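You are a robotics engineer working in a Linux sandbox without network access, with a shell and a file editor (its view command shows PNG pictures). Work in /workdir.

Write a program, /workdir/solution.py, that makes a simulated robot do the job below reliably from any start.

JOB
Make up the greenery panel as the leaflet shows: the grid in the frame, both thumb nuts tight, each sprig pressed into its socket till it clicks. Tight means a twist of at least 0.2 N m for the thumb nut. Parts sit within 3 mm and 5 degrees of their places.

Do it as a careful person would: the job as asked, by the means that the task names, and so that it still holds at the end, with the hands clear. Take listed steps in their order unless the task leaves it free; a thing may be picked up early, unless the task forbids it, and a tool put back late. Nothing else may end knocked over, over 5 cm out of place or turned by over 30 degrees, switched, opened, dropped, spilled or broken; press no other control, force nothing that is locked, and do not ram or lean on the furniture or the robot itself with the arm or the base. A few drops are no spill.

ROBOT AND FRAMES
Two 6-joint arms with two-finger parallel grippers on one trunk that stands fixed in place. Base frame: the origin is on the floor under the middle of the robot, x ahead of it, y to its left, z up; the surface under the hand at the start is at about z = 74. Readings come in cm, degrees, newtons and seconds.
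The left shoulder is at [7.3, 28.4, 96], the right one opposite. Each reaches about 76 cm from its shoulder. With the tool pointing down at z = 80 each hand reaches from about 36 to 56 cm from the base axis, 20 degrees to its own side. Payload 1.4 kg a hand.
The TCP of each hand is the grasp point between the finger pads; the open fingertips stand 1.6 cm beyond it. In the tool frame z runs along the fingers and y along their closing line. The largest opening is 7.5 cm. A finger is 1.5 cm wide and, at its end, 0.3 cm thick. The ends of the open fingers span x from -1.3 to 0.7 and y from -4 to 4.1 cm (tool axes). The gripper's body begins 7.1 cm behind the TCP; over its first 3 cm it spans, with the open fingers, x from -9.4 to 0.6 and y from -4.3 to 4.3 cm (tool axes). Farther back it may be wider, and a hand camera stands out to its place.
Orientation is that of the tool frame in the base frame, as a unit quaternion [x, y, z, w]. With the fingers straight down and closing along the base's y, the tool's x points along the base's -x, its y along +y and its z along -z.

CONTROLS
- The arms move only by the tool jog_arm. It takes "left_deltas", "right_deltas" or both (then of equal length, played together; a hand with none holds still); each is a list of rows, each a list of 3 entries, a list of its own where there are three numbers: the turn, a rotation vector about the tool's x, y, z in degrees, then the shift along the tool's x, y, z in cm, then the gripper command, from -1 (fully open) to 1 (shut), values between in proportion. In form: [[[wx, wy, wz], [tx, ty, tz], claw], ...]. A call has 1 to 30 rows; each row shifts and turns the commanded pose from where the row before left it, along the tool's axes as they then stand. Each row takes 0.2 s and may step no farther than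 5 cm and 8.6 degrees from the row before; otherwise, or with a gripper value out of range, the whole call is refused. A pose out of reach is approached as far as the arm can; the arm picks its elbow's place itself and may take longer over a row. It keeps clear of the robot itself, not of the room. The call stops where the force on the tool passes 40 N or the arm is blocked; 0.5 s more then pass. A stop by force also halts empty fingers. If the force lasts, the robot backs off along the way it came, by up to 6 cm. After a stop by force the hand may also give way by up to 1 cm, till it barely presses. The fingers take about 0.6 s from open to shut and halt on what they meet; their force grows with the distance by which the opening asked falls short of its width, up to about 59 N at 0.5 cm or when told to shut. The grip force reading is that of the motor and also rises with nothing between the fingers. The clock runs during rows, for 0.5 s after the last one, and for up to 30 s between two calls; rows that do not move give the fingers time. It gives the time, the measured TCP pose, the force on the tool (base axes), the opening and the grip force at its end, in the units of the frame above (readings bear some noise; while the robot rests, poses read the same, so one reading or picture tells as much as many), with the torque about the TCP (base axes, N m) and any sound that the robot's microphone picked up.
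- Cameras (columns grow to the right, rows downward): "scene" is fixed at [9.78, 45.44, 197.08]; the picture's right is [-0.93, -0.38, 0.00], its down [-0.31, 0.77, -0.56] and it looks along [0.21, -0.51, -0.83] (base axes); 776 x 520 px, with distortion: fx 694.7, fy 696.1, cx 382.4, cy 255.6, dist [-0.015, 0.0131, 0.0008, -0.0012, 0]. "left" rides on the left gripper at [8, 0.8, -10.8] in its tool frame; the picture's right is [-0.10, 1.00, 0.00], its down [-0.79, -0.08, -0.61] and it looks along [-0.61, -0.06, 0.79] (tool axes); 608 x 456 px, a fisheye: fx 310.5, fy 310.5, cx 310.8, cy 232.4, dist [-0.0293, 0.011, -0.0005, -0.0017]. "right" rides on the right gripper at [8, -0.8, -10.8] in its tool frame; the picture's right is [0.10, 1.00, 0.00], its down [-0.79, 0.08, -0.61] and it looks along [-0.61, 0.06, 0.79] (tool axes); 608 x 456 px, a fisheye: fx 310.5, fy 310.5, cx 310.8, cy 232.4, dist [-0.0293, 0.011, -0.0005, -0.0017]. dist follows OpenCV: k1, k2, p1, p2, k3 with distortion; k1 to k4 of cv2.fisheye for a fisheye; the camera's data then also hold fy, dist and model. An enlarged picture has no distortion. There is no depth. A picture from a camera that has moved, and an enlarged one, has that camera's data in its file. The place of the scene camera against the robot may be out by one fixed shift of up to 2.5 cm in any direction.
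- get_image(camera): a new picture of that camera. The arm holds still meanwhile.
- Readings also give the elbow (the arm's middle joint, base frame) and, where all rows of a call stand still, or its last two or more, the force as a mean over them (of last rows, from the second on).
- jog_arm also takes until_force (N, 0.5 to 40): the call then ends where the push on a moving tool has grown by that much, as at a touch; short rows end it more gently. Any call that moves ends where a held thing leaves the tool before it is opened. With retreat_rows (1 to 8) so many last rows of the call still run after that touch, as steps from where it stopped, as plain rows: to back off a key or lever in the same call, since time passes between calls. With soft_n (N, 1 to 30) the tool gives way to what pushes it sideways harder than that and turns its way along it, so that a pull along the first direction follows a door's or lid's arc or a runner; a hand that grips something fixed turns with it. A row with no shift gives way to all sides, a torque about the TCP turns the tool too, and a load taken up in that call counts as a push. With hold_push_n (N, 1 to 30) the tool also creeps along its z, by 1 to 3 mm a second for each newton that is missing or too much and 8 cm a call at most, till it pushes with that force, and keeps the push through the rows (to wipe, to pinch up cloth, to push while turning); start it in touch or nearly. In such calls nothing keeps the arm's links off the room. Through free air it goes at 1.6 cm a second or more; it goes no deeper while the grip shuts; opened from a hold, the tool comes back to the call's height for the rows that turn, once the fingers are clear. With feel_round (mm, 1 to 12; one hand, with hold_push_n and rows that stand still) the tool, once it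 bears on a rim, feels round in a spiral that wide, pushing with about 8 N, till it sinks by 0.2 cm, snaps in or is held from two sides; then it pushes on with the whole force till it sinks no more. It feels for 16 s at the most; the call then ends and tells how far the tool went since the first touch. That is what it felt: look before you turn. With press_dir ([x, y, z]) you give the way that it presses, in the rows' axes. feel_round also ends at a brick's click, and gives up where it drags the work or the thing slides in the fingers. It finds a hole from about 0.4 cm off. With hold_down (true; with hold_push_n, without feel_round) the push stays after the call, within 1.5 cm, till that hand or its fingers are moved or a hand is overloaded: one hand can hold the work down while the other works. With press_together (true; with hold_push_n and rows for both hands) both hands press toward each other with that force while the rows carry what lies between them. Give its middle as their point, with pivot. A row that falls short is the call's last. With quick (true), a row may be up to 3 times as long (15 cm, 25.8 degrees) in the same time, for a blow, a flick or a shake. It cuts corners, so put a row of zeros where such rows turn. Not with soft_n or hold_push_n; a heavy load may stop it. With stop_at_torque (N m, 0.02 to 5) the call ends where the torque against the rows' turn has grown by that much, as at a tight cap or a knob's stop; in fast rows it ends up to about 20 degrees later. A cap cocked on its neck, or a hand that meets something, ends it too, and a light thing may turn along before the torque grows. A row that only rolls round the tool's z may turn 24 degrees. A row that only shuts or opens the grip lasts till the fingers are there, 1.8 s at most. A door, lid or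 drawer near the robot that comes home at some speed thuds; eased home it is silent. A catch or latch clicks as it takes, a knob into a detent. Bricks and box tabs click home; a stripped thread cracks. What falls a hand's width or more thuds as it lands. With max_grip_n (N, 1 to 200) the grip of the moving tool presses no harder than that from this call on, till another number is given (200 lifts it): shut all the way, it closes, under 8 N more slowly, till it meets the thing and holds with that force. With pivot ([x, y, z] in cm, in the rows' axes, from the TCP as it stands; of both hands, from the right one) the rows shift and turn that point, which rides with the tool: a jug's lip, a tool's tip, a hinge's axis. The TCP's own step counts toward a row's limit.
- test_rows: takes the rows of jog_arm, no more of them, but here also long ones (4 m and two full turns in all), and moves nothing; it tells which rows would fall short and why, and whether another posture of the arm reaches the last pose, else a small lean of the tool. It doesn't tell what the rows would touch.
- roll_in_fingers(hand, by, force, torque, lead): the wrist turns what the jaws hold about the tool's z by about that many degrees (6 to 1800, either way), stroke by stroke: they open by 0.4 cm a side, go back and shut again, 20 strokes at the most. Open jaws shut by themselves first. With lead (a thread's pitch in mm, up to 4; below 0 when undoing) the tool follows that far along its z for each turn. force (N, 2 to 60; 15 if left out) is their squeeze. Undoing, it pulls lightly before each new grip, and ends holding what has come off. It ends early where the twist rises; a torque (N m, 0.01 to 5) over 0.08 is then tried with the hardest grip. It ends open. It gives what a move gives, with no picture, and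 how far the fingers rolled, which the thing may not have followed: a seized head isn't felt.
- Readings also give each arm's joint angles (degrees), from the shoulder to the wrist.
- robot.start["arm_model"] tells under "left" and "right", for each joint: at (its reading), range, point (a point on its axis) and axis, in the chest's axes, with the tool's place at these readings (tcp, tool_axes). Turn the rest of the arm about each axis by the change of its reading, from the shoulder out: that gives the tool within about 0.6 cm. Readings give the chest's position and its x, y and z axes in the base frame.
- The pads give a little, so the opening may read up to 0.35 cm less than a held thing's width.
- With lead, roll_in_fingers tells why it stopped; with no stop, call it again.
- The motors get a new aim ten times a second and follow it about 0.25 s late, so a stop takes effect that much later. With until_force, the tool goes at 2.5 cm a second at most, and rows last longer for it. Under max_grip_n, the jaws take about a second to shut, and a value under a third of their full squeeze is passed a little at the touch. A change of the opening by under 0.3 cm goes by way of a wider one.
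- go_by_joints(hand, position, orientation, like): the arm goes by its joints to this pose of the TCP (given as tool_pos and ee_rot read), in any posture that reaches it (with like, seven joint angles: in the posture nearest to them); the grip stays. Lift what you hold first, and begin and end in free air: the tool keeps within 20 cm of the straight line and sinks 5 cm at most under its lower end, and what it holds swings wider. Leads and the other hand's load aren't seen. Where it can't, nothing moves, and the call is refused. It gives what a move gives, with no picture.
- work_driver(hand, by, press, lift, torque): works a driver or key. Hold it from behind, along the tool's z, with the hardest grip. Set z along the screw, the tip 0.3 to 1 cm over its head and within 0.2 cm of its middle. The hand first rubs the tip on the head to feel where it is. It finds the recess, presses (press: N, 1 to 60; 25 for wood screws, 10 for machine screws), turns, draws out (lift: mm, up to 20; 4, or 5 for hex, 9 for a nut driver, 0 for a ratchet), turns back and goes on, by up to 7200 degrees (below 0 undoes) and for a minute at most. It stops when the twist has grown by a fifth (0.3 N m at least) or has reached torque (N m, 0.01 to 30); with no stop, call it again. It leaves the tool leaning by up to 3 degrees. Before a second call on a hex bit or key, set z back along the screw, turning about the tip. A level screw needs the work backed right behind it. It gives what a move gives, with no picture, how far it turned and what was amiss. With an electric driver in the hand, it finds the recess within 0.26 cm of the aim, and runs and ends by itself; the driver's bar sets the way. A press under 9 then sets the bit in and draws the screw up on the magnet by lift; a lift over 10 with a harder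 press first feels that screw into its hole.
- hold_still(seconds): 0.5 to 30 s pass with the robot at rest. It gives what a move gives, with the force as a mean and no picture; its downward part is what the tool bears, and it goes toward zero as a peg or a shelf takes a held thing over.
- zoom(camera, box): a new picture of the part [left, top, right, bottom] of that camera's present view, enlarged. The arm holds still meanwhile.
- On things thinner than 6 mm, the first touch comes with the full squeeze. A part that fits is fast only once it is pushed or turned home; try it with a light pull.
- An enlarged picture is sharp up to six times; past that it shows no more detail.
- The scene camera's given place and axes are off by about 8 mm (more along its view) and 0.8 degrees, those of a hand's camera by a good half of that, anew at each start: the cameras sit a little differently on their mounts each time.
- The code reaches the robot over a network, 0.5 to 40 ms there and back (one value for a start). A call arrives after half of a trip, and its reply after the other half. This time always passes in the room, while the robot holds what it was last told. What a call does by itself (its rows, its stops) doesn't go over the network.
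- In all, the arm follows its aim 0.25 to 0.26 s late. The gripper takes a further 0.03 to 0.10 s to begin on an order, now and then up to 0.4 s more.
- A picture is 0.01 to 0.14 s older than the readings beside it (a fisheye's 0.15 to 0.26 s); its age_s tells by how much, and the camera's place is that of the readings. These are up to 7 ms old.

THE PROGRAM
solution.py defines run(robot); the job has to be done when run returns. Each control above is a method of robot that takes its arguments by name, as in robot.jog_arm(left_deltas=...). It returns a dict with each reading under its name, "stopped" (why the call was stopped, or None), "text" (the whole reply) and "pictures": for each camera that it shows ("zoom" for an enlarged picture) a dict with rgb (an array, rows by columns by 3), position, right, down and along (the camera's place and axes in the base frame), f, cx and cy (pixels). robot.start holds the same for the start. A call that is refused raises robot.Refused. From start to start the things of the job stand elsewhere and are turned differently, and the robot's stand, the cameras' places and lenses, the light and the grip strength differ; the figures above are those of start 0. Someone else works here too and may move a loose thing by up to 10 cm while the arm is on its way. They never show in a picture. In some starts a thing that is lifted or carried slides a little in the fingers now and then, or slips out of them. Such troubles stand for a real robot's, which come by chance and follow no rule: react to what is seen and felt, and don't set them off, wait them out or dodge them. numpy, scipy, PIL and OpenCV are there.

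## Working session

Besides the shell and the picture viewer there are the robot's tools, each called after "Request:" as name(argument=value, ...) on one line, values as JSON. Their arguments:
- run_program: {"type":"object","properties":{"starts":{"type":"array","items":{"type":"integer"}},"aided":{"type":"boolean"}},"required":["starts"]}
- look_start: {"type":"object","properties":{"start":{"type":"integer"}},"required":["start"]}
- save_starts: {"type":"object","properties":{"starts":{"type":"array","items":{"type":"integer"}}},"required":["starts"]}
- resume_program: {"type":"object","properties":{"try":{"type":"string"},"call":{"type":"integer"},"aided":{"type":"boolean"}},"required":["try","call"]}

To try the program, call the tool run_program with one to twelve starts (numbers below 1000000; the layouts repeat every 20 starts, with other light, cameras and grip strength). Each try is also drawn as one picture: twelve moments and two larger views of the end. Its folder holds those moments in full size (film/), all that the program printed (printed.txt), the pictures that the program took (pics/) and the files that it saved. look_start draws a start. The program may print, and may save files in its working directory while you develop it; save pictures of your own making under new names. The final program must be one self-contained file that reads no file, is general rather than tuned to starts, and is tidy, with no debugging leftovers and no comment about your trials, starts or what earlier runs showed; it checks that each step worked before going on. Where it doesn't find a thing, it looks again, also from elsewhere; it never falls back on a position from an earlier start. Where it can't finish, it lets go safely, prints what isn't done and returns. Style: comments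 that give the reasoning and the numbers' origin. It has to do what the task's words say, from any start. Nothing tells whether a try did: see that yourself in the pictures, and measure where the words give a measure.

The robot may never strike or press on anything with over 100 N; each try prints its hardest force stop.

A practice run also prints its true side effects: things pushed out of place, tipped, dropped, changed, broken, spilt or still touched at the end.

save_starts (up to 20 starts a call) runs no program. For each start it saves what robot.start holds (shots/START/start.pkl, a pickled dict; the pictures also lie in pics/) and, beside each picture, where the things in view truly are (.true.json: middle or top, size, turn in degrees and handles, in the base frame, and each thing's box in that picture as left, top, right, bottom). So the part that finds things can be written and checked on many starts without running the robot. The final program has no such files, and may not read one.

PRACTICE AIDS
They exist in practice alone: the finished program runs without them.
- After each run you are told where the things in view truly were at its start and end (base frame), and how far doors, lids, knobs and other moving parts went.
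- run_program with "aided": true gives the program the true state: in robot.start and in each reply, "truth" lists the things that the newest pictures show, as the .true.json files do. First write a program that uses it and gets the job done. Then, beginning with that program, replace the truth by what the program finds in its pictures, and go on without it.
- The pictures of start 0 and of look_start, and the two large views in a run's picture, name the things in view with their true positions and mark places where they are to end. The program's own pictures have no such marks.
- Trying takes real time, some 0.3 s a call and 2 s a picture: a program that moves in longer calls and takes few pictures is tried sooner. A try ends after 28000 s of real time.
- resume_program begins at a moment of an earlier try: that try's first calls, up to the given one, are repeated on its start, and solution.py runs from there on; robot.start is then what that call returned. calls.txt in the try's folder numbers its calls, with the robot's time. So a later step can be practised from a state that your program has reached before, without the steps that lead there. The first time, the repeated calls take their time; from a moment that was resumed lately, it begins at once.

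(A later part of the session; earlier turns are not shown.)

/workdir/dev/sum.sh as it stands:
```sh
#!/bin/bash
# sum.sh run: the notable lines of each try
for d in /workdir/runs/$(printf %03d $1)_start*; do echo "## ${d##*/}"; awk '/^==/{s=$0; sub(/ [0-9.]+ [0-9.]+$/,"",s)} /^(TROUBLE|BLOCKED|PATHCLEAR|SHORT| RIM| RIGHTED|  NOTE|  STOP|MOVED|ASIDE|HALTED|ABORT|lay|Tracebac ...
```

Request:
run_program(starts=[91,101,103,105,106,107,108,110])

```text
start 91: the program ran to its end; ended at 1198 s after 813 calls; force stops 0; side effects: none; picture: runs/042_start91/film.png
truly, at the start (base frame, cm): lattice grid middle [45.6, 4.1, 74.9], turned 134.0 degrees; thumb nut middle [25.4, -14.1, 75.0], turned -124.0 degrees; thumb nut middle [62.9, -43.4, 75.0], turned 126.0 degrees; boxwood sprig middle [32.1, -58.8, 76.7], turned -109.0 degrees; purple flower sprig middle [61.5, -66.6, 76.7], turned -63.0 degrees; yellow grass sprig middle [32.7, -20.0, 76.7], turned 53.0 degrees; boxwood sprig middle [53.3, -56.3, 77.1], turned -90.0 degrees; yellow grass sprig middle [32.5, -41.2, 76.7], turned -96.0 degrees; white flower sprig middle [54.0, -65.0, 76.7], turned 26.0 degrees; yellow grass sprig middle [65.3, -57.0, 76.7], turned 37.0 degrees; boxwood sprig middle [47.0, -64.4, 76.7], turned -96.0 degrees; yellow grass sprig middle [42.5, -56.3, 77.1], turned -90.0 degrees; purple flower sprig middle [30.1, -28.3, 76.7], turned 74.0 degrees; boxwood sprig middle [39.0, -45.8, 76.2], turned 145.0 degrees; purple tier middle [35.7, -75.0, 76.5], turned -90.0 degrees; sprig holder middle [45.2, -53.0, 74.8], turned -90.0 degrees
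truly, at the end (base frame, cm): lattice grid middle [49.2, -27.9, 75.8], turned -91.0 degrees; thumb nut middle [49.2, -16.7, 76.7], turned 160.0 degrees; thumb nut middle [49.1, -39.1, 76.7], turned 99.0 degrees; boxwood sprig middle [43.4, -17.7, 78.3], turned -169.0 degrees; purple flower sprig middle [43.2, -31.3, 78.3], turned -53.0 degrees; yellow grass sprig middle [49.2, -21.1, 78.3], turned 173.0 degrees; boxwood sprig middle [43.1, -38.1, 78.3], turned 27.0 degrees; yellow grass sprig middle [55.0, -31.4, 78.3], turned 14.0 degrees; white flower sprig middle [49.2, -27.9, 78.3], turned 16.0 degrees; yellow grass sprig middle [49.1, -34.7, 78.3], turned 98.0 degrees; boxwood sprig middle [55.2, -17.8, 78.3], turned -6.0 degrees; yellow grass sprig middle [43.3, -24.5, 78.3], turned 90.0 degrees; purple flower sprig middle [55.1, -24.6, 78.3], turned 144.0 degrees; boxwood sprig middle [54.9, -38.2, 78.3], turned 139.0 degrees; brown box right back ear middle [31.5, 46.0, 74.1], turned to 0.0 degrees (shut 90.0, open 0.0); brown box right lid wing middle [32.5, 34.9, 74.1], turned to 0.0 degrees (shut 90.0, open 0.0)
truly, parts that move: brown box lid flap turns from 90 (shut) to 0 (open) degrees: 0 at the start, 0 to 0 on the way, 0 at the end; brown box right lid wing turns from 90 (shut) to 0 (open) degrees: 0 at the start, 0 to 0 on the way, 0 at the end; brown box lid turns from 90 (shut) to 0 (open) degrees: 0 at the start, 0 to 0 on the way, 0 at the end; brown box right side turns from 90 (shut) to 0 (open) degrees: -0 at the start, -0 to -0 on the way, -0 at the end; brown box right back ear turns from 90 (shut) to 0 (open) degrees: 0 at the start, 0 to 0 on the way, 0 at the end
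The panel is made up.

start 101: the program ran to its end; ended at 1912 s after 1356 calls; force stops 0; side effects: none; picture: runs/042_start101/film.png
truly, at the start (base frame, cm): lattice grid middle [36.9, 7.1, 74.9], turned -143.0 degrees; thumb nut middle [21.0, -45.9, 75.0], turned 174.0 degrees; thumb nut middle [57.3, -31.0, 75.0], turned -90.0 degrees; boxwood sprig middle [34.5, -58.0, 76.7], turned -152.0 degrees; purple flower sprig middle [36.0, -43.3, 76.8], turned -135.0 degrees; yellow grass sprig middle [26.7, -44.7, 77.1], turned -90.0 degrees; boxwood sprig middle [58.2, -58.5, 76.7], turned 65.0 degrees; yellow grass sprig middle [42.9, -51.3, 77.1], turned -90.0 degrees; white flower sprig middle [25.8, -20.1, 76.7], turned 79.0 degrees; yellow grass sprig middle [64.7, -45.8, 76.7], turned -45.0 degrees; boxwood sprig middle [26.7, -51.3, 77.1], turned -90.0 degrees; yellow grass sprig middle [27.1, -28.3, 76.7], turned -141.0 degrees; purple flower sprig middle [49.4, -59.2, 76.7], turned 111.0 degrees; boxwood sprig middle [55.8, -42.7, 76.7], turned 60.0 degrees; sprig holder middle [40.2, -48.0, 74.8], turned -90.0 degrees; wall frame middle [44.2, -23.0, 75.3], turned -90.0 degrees
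truly, at the end (base frame, cm): lattice grid middle [44.1, -23.1, 75.8], turned 90.0 degrees; thumb nut middle [44.1, -11.9, 76.7], turned 161.0 degrees; thumb nut middle [44.1, -34.3, 76.7], turned -147.0 degrees; boxwood sprig middle [50.0, -12.9, 78.3], turned -20.0 degrees; purple flower sprig middle [38.2, -26.5, 78.3], turned 161.0 degrees; yellow grass sprig middle [50.0, -26.5, 78.3], turned 40.0 degrees; boxwood sprig middle [38.2, -33.3, 78.3], turned 164.0 degrees; yellow grass sprig middle [38.2, -19.7, 78.3], turned 113.0 degrees; white flower sprig middle [44.1, -23.1, 78.3], turned 57.0 degrees; yellow grass sprig middle [44.1, -29.9, 78.3], turned 15.0 degrees; boxwood sprig middle [38.2, -12.9, 78.3], turned 22.0 degrees; yellow grass sprig middle [44.1, -16.3, 78.3], turned 50.0 degrees; purple flower sprig middle [50.0, -19.7, 78.3], turned -159.0 degrees; boxwood sprig middle [50.0, -33.3, 78.3], turned 32.0 degrees; brown box right lid wing middle [27.5, 39.9, 74.1], turned to 0.0 degrees (shut 90.0, open 0.0); brown box right back ear middle [26.5, 51.0, 74.1], turned to 0.0 degrees (shut 90.0, open 0.0)
truly, parts that move: brown box right lid wing turns from 90 (shut) to 0 (open) degrees: 0 at the start, 0 to 0 on the way, 0 at the end; brown box lid flap turns from 90 (shut) to 0 (open) degrees: 0 at the start, 0 to 0 on the way, 0 at the end; brown box right back ear turns from 90 (shut) to 0 (open) degrees: 0 at the start, 0 to 0 on the way, 0 at the end; brown box left lid wing turns from 90 (shut) to 0 (open) degrees: 0 at the start, 0 to 0 on the way, 0 at the end; brown box back wall turns from 90 (shut) to 0 (open) degrees: -0 at the start, -0 to -0 on the way, -0 at the end
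The panel is made up.

start 103: the program ran to its end; ended at 2343 s after 1620 calls; force stops 0; side effects: none; picture: runs/042_start103/film.png
truly, at the start (base frame, cm): lattice grid middle [47.7, 7.2, 74.9], turned 1.0 degrees; thumb nut middle [39.6, -9.7, 75.0], turned -117.0 degrees; thumb nut middle [28.8, -33.5, 75.0], turned -34.0 degrees; boxwood sprig middle [44.2, -64.9, 76.7], turned -80.0 degrees; purple flower sprig middle [37.6, -46.9, 76.2], turned 36.0 degrees; yellow grass sprig middle [30.8, -47.0, 76.7], turned -117.0 degrees; boxwood sprig middle [29.7, -39.6, 76.7], turned 114.0 degrees; yellow grass sprig middle [62.5, -63.4, 76.7], turned 127.0 degrees; white flower sprig middle [34.8, -20.9, 76.7], turned -107.0 degrees; yellow grass sprig middle [70.1, -54.7, 76.7], turned -46.0 degrees; boxwood sprig middle [30.0, -27.8, 76.7], turned 99.0 degrees; yellow grass sprig middle [42.5, -56.3, 77.1], turned -90.0 degrees; purple flower sprig middle [37.7, -63.3, 76.7], turned 95.0 degrees; boxwood sprig middle [28.7, -62.3, 76.7], turned -160.0 degrees; sprig holder middle [45.2, -53.0, 74.8], turned -90.0 degrees; purple tier middle [35.7, -75.0, 76.5], turned -90.0 degrees
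truly, at the end (base frame, cm): lattice grid middle [49.3, -28.0, 75.8], turned -90.0 degrees; thumb nut middle [49.3, -16.8, 76.7], turned -30.0 degrees; thumb nut middle [49.2, -39.2, 76.7], turned 175.0 degrees; boxwood sprig middle [55.1, -38.2, 78.3], turned 29.0 degrees; purple flower sprig middle [55.2, -24.6, 78.3], turned 75.0 degrees; yellow grass sprig middle [55.2, -31.4, 78.3], turned 13.0 degrees; boxwood sprig middle [55.3, -17.8, 78.3], turned -137.0 degrees; yellow grass sprig middle [49.3, -21.2, 78.3], turned 128.0 degrees; white flower sprig middle [49.3, -28.0, 78.3], turned -77.0 degrees; yellow grass sprig middle [43.4, -24.5, 78.3], turned -18.0 degrees; boxwood sprig middle [43.5, -17.7, 78.3], turned -89.0 degrees; yellow grass sprig middle [49.3, -34.8, 78.3], turned 72.0 degrees; purple flower sprig middle [43.4, -31.3, 78.3], turned 107.0 degrees; boxwood sprig middle [43.3, -38.1, 78.3], turned 150.0 degrees; brown box right back ear middle [31.5, 46.0, 74.1], turned to 0.0 degrees (shut 90.0, open 0.0); brown box right lid wing middle [32.5, 34.9, 74.1], turned to 0.0 degrees (shut 90.0, open 0.0)
truly, parts that move: brown box lid flap turns from 90 (shut) to 0 (open) degrees: 0 at the start, 0 to 0 on the way, 0 at the end; brown box right lid wing turns from 90 (shut) to 0 (open) degrees: 0 at the start, 0 to 0 on the way, 0 at the end; brown box lid turns from 90 (shut) to 0 (open) degrees: 0 at the start, 0 to 0 on the way, 0 at the end; brown box back wall turns from 90 (shut) to 0 (open) degrees: -0 at the start, -0 to -0 on the way, -0 at the end; brown box right side turns from 90 (shut) to 0 (open) degrees: -0 at the start, -0 to -0 on the way, -0 at the end; brown box right back ear turns from 90 (shut) to 0 (open) degrees: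 0 at the start, 0 to 0 on the way, 0 at the end; brown box left lid wing turns from 90 (shut) to 0 (open) degrees: 0 at the start, 0 to 0 on the way, 0 at the end
thumb nut 2: what the right hand held has slipped out
yellow sprig 4: dropped on purpose
purple sprig 1: dropped on purpose
purple sprig 2: dropped on purpose
boxwood sprig 1: dropped on purpose
boxwood sprig 1: the boxwood sprig does not click
boxwood sprig 3: dropped on purpose
boxwood sprig 4: dropped on purpose
boxwood sprig 4: the boxwood sprig does not click
The panel is made up.

start 105: the program ran to its end; ended at 2840 s after 1962 calls; force stops 0; side effects: none; picture: runs/042_start105/film.png
truly, at the start (base frame, cm): lattice grid middle [40.8, 16.5, 74.9], turned -1.0 degrees; thumb nut middle [24.3, 3.8, 75.0], turned 56.0 degrees; thumb nut middle [26.3, -12.1, 75.0], turned -153.0 degrees; boxwood sprig middle [32.1, -41.3, 77.1], turned -90.0 degrees; purple flower sprig middle [27.8, -19.9, 76.7], turned 27.0 degrees; yellow grass sprig middle [26.9, -49.9, 76.7], turned -20.0 degrees; boxwood sprig middle [62.0, -45.2, 76.7], turned 88.0 degrees; yellow grass sprig middle [42.7, -43.6, 76.7], turned -54.0 degrees; white flower sprig middle [37.5, -34.7, 77.1], turned -90.0 degrees; yellow grass sprig middle [56.5, -36.2, 76.7], turned 167.0 degrees; boxwood sprig middle [24.0, -29.7, 76.7], turned 170.0 degrees; yellow grass sprig middle [34.1, -49.7, 76.7], turned 66.0 degrees; purple flower sprig middle [32.1, -34.7, 77.1], turned -90.0 degrees; boxwood sprig middle [44.9, -32.1, 76.7], turned -112.0 degrees; sprig holder middle [40.2, -38.0, 74.8], turned -90.0 degrees; wall frame middle [44.2, -13.0, 75.3], turned -90.0 degrees
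truly, at the end (base frame, cm): lattice grid middle [44.2, -12.9, 75.8], turned -90.0 degrees; thumb nut middle [44.1, -24.2, 76.7], turned -37.0 degrees; thumb nut middle [44.3, -1.8, 76.7], turned 160.0 degrees; boxwood sprig middle [38.2, -23.1, 78.3], turned 154.0 degrees; purple flower sprig middle [50.2, -9.6, 78.3], turned 46.0 degrees; yellow grass sprig middle [50.1, -16.4, 78.3], turned 120.0 degrees; boxwood sprig middle [38.4, -2.7, 78.3], turned -150.0 degrees; yellow grass sprig middle [44.2, -19.7, 78.3], turned 86.0 degrees; white flower sprig middle [44.2, -12.9, 78.3], turned -139.0 degrees; yellow grass sprig middle [38.4, -9.5, 78.3], turned -172.0 degrees; boxwood sprig middle [50.0, -23.2, 78.3], turned -110.0 degrees; yellow grass sprig middle [44.3, -6.1, 78.3], turned -114.0 degrees; purple flower sprig middle [38.3, -16.3, 78.3], turned 52.0 degrees; boxwood sprig middle [50.2, -2.8, 78.3], turned -38.0 degrees; brown box right lid wing middle [27.5, 49.9, 74.1], turned to 0.0 degrees (shut 90.0, open 0.0); brown box lid flap middle [37.2, 40.0, 74.1], turned to 0.0 degrees (shut 90.0, open 0.0)
truly, parts that move: brown box lid flap turns from 90 (shut) to 0 (open) degrees: 0 at the start, 0 to 0 on the way, 0 at the end; brown box lid turns from 90 (shut) to 0 (open) degrees: 0 at the start, 0 to 0 on the way, 0 at the end; brown box right lid wing turns from 90 (shut) to 0 (open) degrees: 0 at the start, 0 to 0 on the way, 0 at the end
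yellow sprig 4: dropped on purpose
purple sprig 1: dropped on purpose
purple sprig 2: dropped on purpose
purple sprig 2: the purple sprig does not click
boxwood sprig 1: dropped on purpose
boxwood sprig 3: dropped on purpose
boxwood sprig 4: dropped on purpose
boxwood sprig 4: the boxwood sprig does not click
The panel is made up.

start 106: the program ran to its end; ended at 2459 s after 1697 calls; force stops 0; side effects: none; picture: runs/042_start106/film.png
truly, at the start (base frame, cm): lattice grid middle [33.3, 9.9, 74.9], turned 77.0 degrees; thumb nut middle [30.8, -34.1, 75.0], turned -83.0 degrees; thumb nut middle [27.7, -11.3, 75.0], turned -160.0 degrees; boxwood sprig middle [31.8, -48.6, 77.1], turned -92.0 degrees; purple flower sprig middle [42.8, -42.3, 77.1], turned -92.0 degrees; yellow grass sprig middle [30.0, -23.9, 76.7], turned -118.0 degrees; boxwood sprig middle [62.4, -55.2, 76.7], turned -146.0 degrees; yellow grass sprig middle [25.0, -34.8, 76.7], turned 88.0 degrees; white flower sprig middle [31.5, -56.0, 76.7], turned -107.0 degrees; yellow grass sprig middle [52.5, -54.0, 76.7], turned 85.0 degrees; boxwood sprig middle [23.2, -56.3, 76.7], turned 155.0 degrees; yellow grass sprig middle [39.0, -57.5, 76.7], turned -174.0 degrees; purple flower sprig middle [32.0, -42.0, 77.1], turned -92.0 degrees; boxwood sprig middle [48.2, -42.5, 77.1], turned -92.0 degrees; sprig holder middle [40.0, -45.5, 74.8], turned -92.0 degrees; wall frame middle [44.2, -23.0, 75.3], turned -90.0 degrees
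truly, at the end (base frame, cm): lattice grid middle [44.1, -23.0, 75.8], turned 90.0 degrees; thumb nut middle [44.1, -34.3, 76.7], turned -101.0 degrees; thumb nut middle [44.2, -11.9, 76.7], turned -7.0 degrees; boxwood sprig middle [50.0, -33.3, 78.3], turned -41.0 degrees; purple flower sprig middle [50.0, -19.7, 78.3], turned -132.0 degrees; yellow grass sprig middle [38.2, -19.6, 78.3], turned -76.0 degrees; boxwood sprig middle [38.2, -33.2, 78.3], turned -80.0 degrees; yellow grass sprig middle [50.0, -26.5, 78.3], turned 167.0 degrees; white flower sprig middle [44.1, -23.0, 78.3], turned -8.0 degrees; yellow grass sprig middle [44.1, -29.8, 78.3], turned -136.0 degrees; boxwood sprig middle [38.3, -12.8, 78.3], turned 154.0 degrees; yellow grass sprig middle [44.2, -16.2, 78.3], turned 53.0 degrees; purple flower sprig middle [38.2, -26.4, 78.3], turned -10.0 degrees; boxwood sprig middle [50.1, -12.9, 78.3], turned -53.0 degrees; brown box right lid wing middle [27.5, 39.9, 74.1], turned to 0.0 degrees (shut 90.0, open 0.0); brown box right back ear middle [26.5, 51.0, 74.1], turned to 0.0 degrees (shut 90.0, open 0.0)
truly, parts that move: brown box lid flap turns from 90 (shut) to 0 (open) degrees: 0 at the start, 0 to 0 on the way, 0 at the end; brown box right lid wing turns from 90 (shut) to 0 (open) degrees: 0 at the start, 0 to 0 on the way, 0 at the end; brown box lid turns from 90 (shut) to 0 (open) degrees: 0 at the start, 0 to 0 on the way, 0 at the end; brown box left lid wing turns from 90 (shut) to 0 (open) degrees: 0 at the start, 0 to 0 on the way, 0 at the end; brown box back wall turns from 90 (shut) to 0 (open) degrees: -0 at the start, -0 to -0 on the way, -0 at the end; brown box right back ear turns from 90 (shut) to 0 (open) degrees: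 0 at the start, 0 to 0 on the way, 0 at the end; brown box right side turns from 90 (shut) to 0 (open) degrees: -0 at the start, -0 to -0 on the way, -0 at the end
thumb nut 1: what the right hand held has slipped out
yellow sprig 2: what the right hand held has slipped out
yellow sprig 4: dropped on purpose
purple sprig 1: dropped on purpose
purple sprig 2: dropped on purpose
boxwood sprig 1: dropped on purpose
boxwood sprig 3: dropped on purpose
boxwood sprig 4: dropped on purpose
boxwood sprig 4: the boxwood sprig does not click
The panel is made up.

start 107: the program ran to its end; ended at 3272 s after 2327 calls; force stops 0; side effects: none; picture: runs/042_start107/film.png
truly, at the start (base frame, cm): lattice grid middle [47.3, 21.6, 74.9], turned -4.0 degrees; thumb nut middle [62.9, -11.0, 75.0], turned -10.0 degrees; thumb nut middle [32.3, 3.1, 75.0], turned 17.0 degrees; boxwood sprig middle [51.8, -43.0, 76.7], turned -165.0 degrees; purple flower sprig middle [70.7, -38.9, 76.7], turned 139.0 degrees; yellow grass sprig middle [31.7, -29.7, 77.1], turned -90.0 degrees; boxwood sprig middle [53.3, -36.3, 77.1], turned -90.0 degrees; yellow grass sprig middle [47.9, -36.3, 77.1], turned -90.0 degrees; white flower sprig middle [37.1, -44.3, 76.7], turned -85.0 degrees; yellow grass sprig middle [71.1, -32.8, 76.7], turned 101.0 degrees; boxwood sprig middle [43.7, -44.7, 76.7], turned 6.0 degrees; yellow grass sprig middle [33.1, -21.5, 76.7], turned 153.0 degrees; purple flower sprig middle [30.4, -41.6, 76.7], turned -27.0 degrees; boxwood sprig middle [51.9, -26.9, 76.7], turned 53.0 degrees; purple tier middle [35.7, -55.0, 76.5], turned -90.0 degrees; sprig holder middle [45.2, -33.0, 74.8], turned -90.0 degrees
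truly, at the end (base frame, cm): lattice grid middle [49.1, -7.9, 75.8], turned 90.0 degrees; thumb nut middle [49.1, -19.1, 76.7], turned 12.0 degrees; thumb nut middle [49.1, 3.3, 76.7], turned -143.0 degrees; boxwood sprig middle [55.0, -18.1, 78.3], turned -65.0 degrees; purple flower sprig middle [43.2, -11.3, 78.3], turned 152.0 degrees; yellow grass sprig middle [55.0, -11.3, 78.3], turned 10.0 degrees; boxwood sprig middle [43.2, -18.1, 78.3], turned 21.0 degrees; yellow grass sprig middle [49.1, -14.7, 78.3], turned 3.0 degrees; white flower sprig middle [49.1, -7.9, 78.3], turned -4.0 degrees; yellow grass sprig middle [43.2, -4.5, 78.3], turned 174.0 degrees; boxwood sprig middle [55.0, 2.3, 78.3], turned 38.0 degrees; yellow grass sprig middle [49.1, -1.1, 78.3], turned -87.0 degrees; purple flower sprig middle [55.0, -4.5, 78.3], turned 78.0 degrees; boxwood sprig middle [43.2, 2.3, 78.3], turned 149.0 degrees; brown box right lid wing middle [32.5, 54.9, 74.1], turned to 0.0 degrees (shut 90.0, open 0.0); purple tier middle [35.7, -55.0, 76.5], turned -90.0 degrees
truly, parts that move: brown box lid flap turns from 90 (shut) to 0 (open) degrees: 0 at the start, 0 to 0 on the way, 0 at the end; brown box right lid wing turns from 90 (shut) to 0 (open) degrees: 0 at the start, 0 to 0 on the way, 0 at the end
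yellow sprig 4: dropped on purpose
yellow sprig 4: a yellow sprig could not be gripped
yellow sprig 4: a yellow sprig could not be gripped
purple sprig 1: dropped on purpose
purple sprig 1: the purple sprig does not click
purple sprig 2: dropped on purpose
purple sprig 2: the purple sprig does not click
boxwood sprig 1: dropped on purpose
boxwood sprig 3: dropped on purpose
boxwood sprig 4: dropped on purpose
The panel is made up.

start 108: the program ran to its end; ended at 2754 s after 1977 calls; force stops 0; side effects: none; picture: runs/042_start108/film.png
truly, at the start (base frame, cm): lattice grid middle [47.7, 14.0, 74.9], turned 156.0 degrees; thumb nut middle [28.2, -7.3, 75.0], turned 143.0 degrees; thumb nut middle [32.5, -15.7, 75.0], turned -111.0 degrees; boxwood sprig middle [35.8, -52.0, 76.7], turned -176.0 degrees; purple flower sprig middle [47.9, -39.7, 77.1], turned -90.0 degrees; yellow grass sprig middle [52.6, -55.2, 76.7], turned -6.0 degrees; boxwood sprig middle [60.7, -55.1, 76.7], turned 123.0 degrees; yellow grass sprig middle [26.1, -42.2, 76.7], turned -70.0 degrees; white flower sprig middle [33.1, -30.8, 76.8], turned 150.0 degrees; yellow grass sprig middle [64.6, -42.6, 76.7], turned 86.0 degrees; boxwood sprig middle [28.8, -51.1, 76.7], turned -124.0 degrees; yellow grass sprig middle [30.2, -27.6, 76.7], turned -23.0 degrees; purple flower sprig middle [44.1, -54.6, 76.7], turned -55.0 degrees; boxwood sprig middle [63.1, -24.5, 76.7], turned -167.0 degrees; sprig holder middle [45.2, -43.0, 74.8], turned -90.0 degrees; wall frame middle [49.2, -18.0, 75.3], turned -90.0 degrees
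truly, at the end (base frame, cm): lattice grid middle [49.2, -18.0, 75.8], turned 90.0 degrees; thumb nut middle [49.1, -6.8, 76.7], turned -153.0 degrees; thumb nut middle [49.1, -29.2, 76.7], turned -67.0 degrees; boxwood sprig middle [55.1, -28.1, 78.3], turned -45.0 degrees; purple flower sprig middle [43.3, -21.4, 78.3], turned 20.0 degrees; yellow grass sprig middle [69.8, -17.4, 76.1], turned -156.0 degrees; boxwood sprig middle [43.3, -7.8, 78.3], turned 98.0 degrees; yellow grass sprig middle [49.2, -11.2, 78.3], turned -48.0 degrees; white flower sprig middle [49.2, -18.0, 78.3], turned -29.0 degrees; yellow grass sprig middle [43.3, -14.6, 78.3], turned -63.0 degrees; boxwood sprig middle [55.1, -7.7, 78.3], turned -46.0 degrees; yellow grass sprig middle [49.2, -24.8, 78.3], turned 132.0 degrees; purple flower sprig middle [55.1, -14.5, 78.3], turned -95.0 degrees; boxwood sprig middle [43.3, -28.2, 78.3], turned 82.0 degrees; brown box right lid wing middle [32.5, 44.9, 74.1], turned to 0.0 degrees (shut 90.0, open 0.0); brown box lid middle [42.2, 45.2, 74.1], turned to 0.0 degrees (shut 90.0, open 0.0)
truly, parts that move: brown box lid flap turns from 90 (shut) to 0 (open) degrees: 0 at the start, 0 to 0 on the way, 0 at the end; brown box right lid wing turns from 90 (shut) to 0 (open) degrees: 0 at the start, 0 to 0 on the way, 0 at the end; brown box right back ear turns from 90 (shut) to 0 (open) degrees: 0 at the start, 0 to 0 on the way, 0 at the end; brown box lid turns from 90 (shut) to 0 (open) degrees: 0 at the start, 0 to 0 on the way, 0 at the end
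yellow sprig 4: dropped on purpose
purple sprig 1: dropped on purpose
purple sprig 2: dropped on purpose
boxwood sprig 1: dropped on purpose
boxwood sprig 3: dropped on purpose
boxwood sprig 3: the boxwood sprig does not click
boxwood sprig 4: dropped on purpose
The panel is made up.

start 110: the program ran to its end; ended at 1618 s after 1140 calls; force stops 0; side effects: none; picture: runs/042_start110/film.png
truly, at the start (base frame, cm): lattice grid middle [43.7, 23.2, 74.9], turned 128.0 degrees; thumb nut middle [36.0, -13.5, 75.0], turned -134.0 degrees; thumb nut middle [31.0, 1.2, 75.0], turned 153.0 degrees; boxwood sprig middle [37.1, -36.3, 77.1], turned -90.0 degrees; purple flower sprig middle [31.5, -23.3, 76.7], turned 9.0 degrees; yellow grass sprig middle [43.4, -44.7, 76.7], turned -101.0 degrees; boxwood sprig middle [53.3, -36.3, 77.1], turned -90.0 degrees; yellow grass sprig middle [50.9, -26.0, 76.0], turned 68.0 degrees; white flower sprig middle [42.5, -29.7, 77.1], turned -90.0 degrees; yellow grass sprig middle [58.7, -29.7, 77.1], turned -90.0 degrees; boxwood sprig middle [27.5, -30.9, 76.7], turned -120.0 degrees; yellow grass sprig middle [42.5, -36.3, 77.1], turned -90.0 degrees; purple flower sprig middle [55.0, -43.5, 76.7], turned 142.0 degrees; boxwood sprig middle [65.1, -34.3, 76.7], turned -109.0 degrees; sprig holder middle [45.2, -33.0, 74.8], turned -90.0 degrees; wall frame middle [49.2, -8.0, 75.3], turned -90.0 degrees
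truly, at the end (base frame, cm): lattice grid middle [49.3, -7.9, 75.8], turned 90.0 degrees; thumb nut middle [49.2, -19.1, 76.7], turned -112.0 degrees; thumb nut middle [49.3, 3.3, 76.7], turned -111.0 degrees; boxwood sprig middle [37.1, -36.3, 77.1], turned -90.0 degrees; purple flower sprig middle [31.5, -23.3, 76.7], turned 9.0 degrees; yellow grass sprig middle [55.2, -11.3, 78.3], turned 29.0 degrees; boxwood sprig middle [53.3, -36.3, 77.1], turned -90.0 degrees; yellow grass sprig middle [51.8, 2.7, 77.6], turned -69.0 degrees; white flower sprig middle [49.3, -7.9, 78.3], turned 20.0 degrees; yellow grass sprig middle [49.3, -14.7, 78.3], turned -60.0 degrees; boxwood sprig middle [27.5, -30.9, 76.7], turned -120.0 degrees; yellow grass sprig middle [49.3, -1.1, 78.3], turned -25.0 degrees; purple flower sprig middle [55.0, -43.5, 76.7], turned 142.0 degrees; boxwood sprig middle [65.1, -34.3, 76.7], turned -109.0 degrees; wall frame middle [49.3, -7.9, 75.3], turned -90.0 degrees; brown box right lid wing middle [32.5, 54.9, 74.1], turned to 0.0 degrees (shut 90.0, open 0.0)
truly, parts that move: brown box lid flap turns from 90 (shut) to 0 (open) degrees: 0 at the start, 0 to 0 on the way, 0 at the end; brown box right lid wing turns from 90 (shut) to 0 (open) degrees: 0 at the start, 0 to 0 on the way, 0 at the end
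yellow sprig 4: dropped on purpose
yellow sprig 4: a yellow sprig could not be gripped
aborted
```

```bash
cd /workdir && cp -r src dev/src_042 && dev/sum.sh 42; ls runs | tail -12; wc -l src/*
```

```text
## 042_start101
== white sprig 1: <PULLED 8 [4.5, -6.4, -2.3] [0.46, 0.26, -0.05] 0> < NOTE 382 heard: pop> <SECURED True True>
== yellow sprig 2: <PULLED 8 [8.4, -5.4, 0.3] [0.68, 0.73, -0.1] 0> < NOTE 493 heard: pop> <SECURED False True> MOVED lay MOVED HALTED lay
== yellow sprig 4: <PULLED 8 [-0.5, -4.7, 12.9] [0.44, 1.0, 0.0] 0> < NOTE 772 heard: pop> <SECURED True True>
== purple sprig 2: <PULLED 8 [-6.6, -11.4, 0.5] [0.54, -0.59, -0.11] 0> < NOTE 901 heard: pop> < RIGHTED False> <SECURED True False> < RIGHTED False> <SECURED True False> < RIGHTED False> <SECURED True False> <SECURED True False> lay
== boxwood sprig 2: <PULLED 8 [0.9, -8.4, 2.3] [0.97, 0.04, -0.1] 0>
== boxwood sprig 3: RIM
== boxwood sprig 4: RIM <PULLED 8 [-3.5, -4.9, 11.8] [0.67, 0.76, 0.04] 0>
## 042_start103
== thumb nut 2: < STOP 250 stopped in row 7 (right hand): the held thing left the tool; the commanded pose is now the measured one> <TROUBLE what the right hand held has slipped out>
== thumb nut 2: MOVED lay lay
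== yellow sprig 4: <TROUBLE dropped on purpose>
== yellow sprig 4: MOVED
== purple sprig 1: lay <TROUBLE dropped on purpose>
== purple sprig 1: MOVED lay
== purple sprig 2: <TROUBLE dropped on purpose>
== purple sprig 2: MOVED lay lay
== boxwood sprig 1: <TROUBLE dropped on purpose>
== boxwood sprig 1: <TROUBLE the boxwood sprig does not click> lay
== boxwood sprig 3: <TROUBLE dropped on purpose>
== boxwood sprig 3: lay
== boxwood sprig 4: <TROUBLE dropped on purpose>
== boxwood sprig 4: <TROUBLE the boxwood sprig does not click> lay
## 042_start105
== thumb nut 1: RIM RIM
== yellow sprig 4: <TROUBLE dropped on purpose>
== yellow sprig 4: lay lay
== purple sprig 1: <TROUBLE dropped on purpose>
== purple sprig 1: MOVED lay lay
== purple sprig 2: <TROUBLE dropped on purpose>
== purple sprig 2: MOVED <FELT [-0.93 -0.88 2.1 ] [-1.1, -0.7, 2.7] True> <FELT [-0.59 -1.05 1.97] [0.6, -0.5, 1.9] True> <TROUBLE the purple sprig does not click> lay
== boxwood sprig 1: <TROUBLE dropped on purpose>
== boxwood sprig 1: MOVED lay
== boxwood sprig 3: lay <TROUBLE dropped on purpose>
== boxwood sprig 3: lay
== boxwood sprig 4: <TROUBLE dropped on purpose>
== boxwood sprig 4: MOVED <TROUBLE the boxwood sprig does not click> lay <FELT [0.06 0.01 0.86] [-0.5, -1.6, 1.2] True>
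== boxwood sprig 4: MOVED lay
## 042_start106
== thumb nut 1: < STOP 143 stopped in row 7 (right hand): the held thing left the tool; the commanded pose is now the measured one> <TROUBLE what the right hand held has slipped out>
== thumb nut 1: MOVED lay lay
== yellow sprig 2: < STOP 565 stopped in row 5 (right hand): the held thing left the tool; the commanded pose is now the measured one> <TROUBLE what the right hand held has slipped out>
== yellow sprig 2: MOVED lay lay
== yellow sprig 4: <TROUBLE dropped on purpose>
== yellow sprig 4: lay
== purple sprig 1: <TROUBLE dropped on purpose> lay
== purple sprig 2: <TROUBLE dropped on purpose>
== purple sprig 2: lay
== boxwood sprig 1: <TROUBLE dropped on purpose>
== boxwood sprig 3: <TROUBLE dropped on purpose>
== boxwood sprig 3: MOVED lay
== boxwood sprig 4: <TROUBLE dropped on purpose>
== boxwood sprig 4: MOVED < RIGHTED False> < RIGHTED False> <TROUBLE the boxwood sprig does not click> lay
## 042_start107
== thumb nut 1: RIM
== yellow sprig 4: lay <TROUBLE dropped on purpose>
== yellow sprig 4: MOVED MOVED MOVED MOVED MOVED MOVED MOVED MOVED <TROUBLE a yellow sprig could not be gripped>
== yellow sprig 4: MOVED MOVED <TROUBLE a yellow sprig could not be gripped>
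== yellow sprig 4: lay MOVED
== purple sprig 1: <TROUBLE dropped on purpose>
== purple sprig 1: MOVED <FELT [-2.15 0.15 2.11] [-3.6, -0.8, 2.0] True> < NOTE 1249 heard: pop> <TROUBLE the purple sprig does not click> lay
== purple sprig 1: <SECURED True True> MOVED lay
== purple sprig 2: <TROUBLE dropped on purpose>
== purple sprig 2: MOVED lay RIM RIM <TROUBLE the purple sprig does not click> lay
== boxwood sprig 1: <TROUBLE dropped on purpose>
== boxwood sprig 1: lay
== boxwood sprig 3: <TROUBLE dropped on purpose>
== boxwood sprig 3: MOVED lay MOVED
== boxwood sprig 4: <TROUBLE dropped on purpose>
## 042_start108
== thumb nut 1: < NOTE 201 right hand out of reach, approached as far as the arm can: row 1 (row 1: the arm can't take that pose from this posture>
== thumb nut 2: < NOTE 310 right hand out of reach, approached as far as the arm can: row 1 (row 1: the arm can't take that pose from this posture>
== white sprig 1: ASIDE lay lay
== yellow sprig 4: < NOTE 659 heard: thud> <TROUBLE dropped on purpose>
== yellow sprig 4: MOVED lay
== purple sprig 1: <TROUBLE dropped on purpose>
== purple sprig 1: MOVED < NOTE 911 heard: pop> lay < NOTE 913 heard: pop> <SHORT [35.62 3.76 79.6 ] [35.88 2.67 78.84] [ 45.38 38.6 98.42 21.94 73.79 -33.18] [ 44.1 38.12 98.47 21.65 69.93 -30.> MOVED lay lay <SECURED True True> < RIGHTED False> <SECURED True False> <SECURED True False> <SECURED True False> <SECURED True False>
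== purple sprig 2: <TROUBLE dropped on purpose>
== purple sprig 2: MOVED
== boxwood sprig 1: <TROUBLE dropped on purpose>
== boxwood sprig 1: MOVED lay
== boxwood sprig 3: <TROUBLE dropped on purpose>
== boxwood sprig 3: MOVED MOVED < RIGHTED False> < RIGHTED False> <TROUBLE the boxwood sprig does not click> lay
== boxwood sprig 4: lay lay <TROUBLE dropped on purpose>
== boxwood sprig 4: MOVED lay
## 042_start110
== thumb nut 1: MOVED
== thumb nut 2: RIM
== yellow sprig 4: <TROUBLE dropped on purpose>
== yellow sprig 4: MOVED MOVED MOVED <TROUBLE a yellow sprig could not be gripped>
== yellow sprig 4: <ABORT>
## 042_start91
== boxwood sprig 2: lay
041_start96
041_start97
041_start98
041_start99
042_start101
042_start103
042_start105
042_start106
042_start107
042_start108
042_start110
042_start91
   118 src/10_core.py
    45 src/20_parts.py
   113 src/30_kin.py
   154 src/40_pic.py
   356 src/50_fit.py
   266 src/60_arm.py
   198 src/70_world.py
   187 src/80_cell.py
   444 src/85_handle.py
   389 src/90_job.py
  2270 total
```

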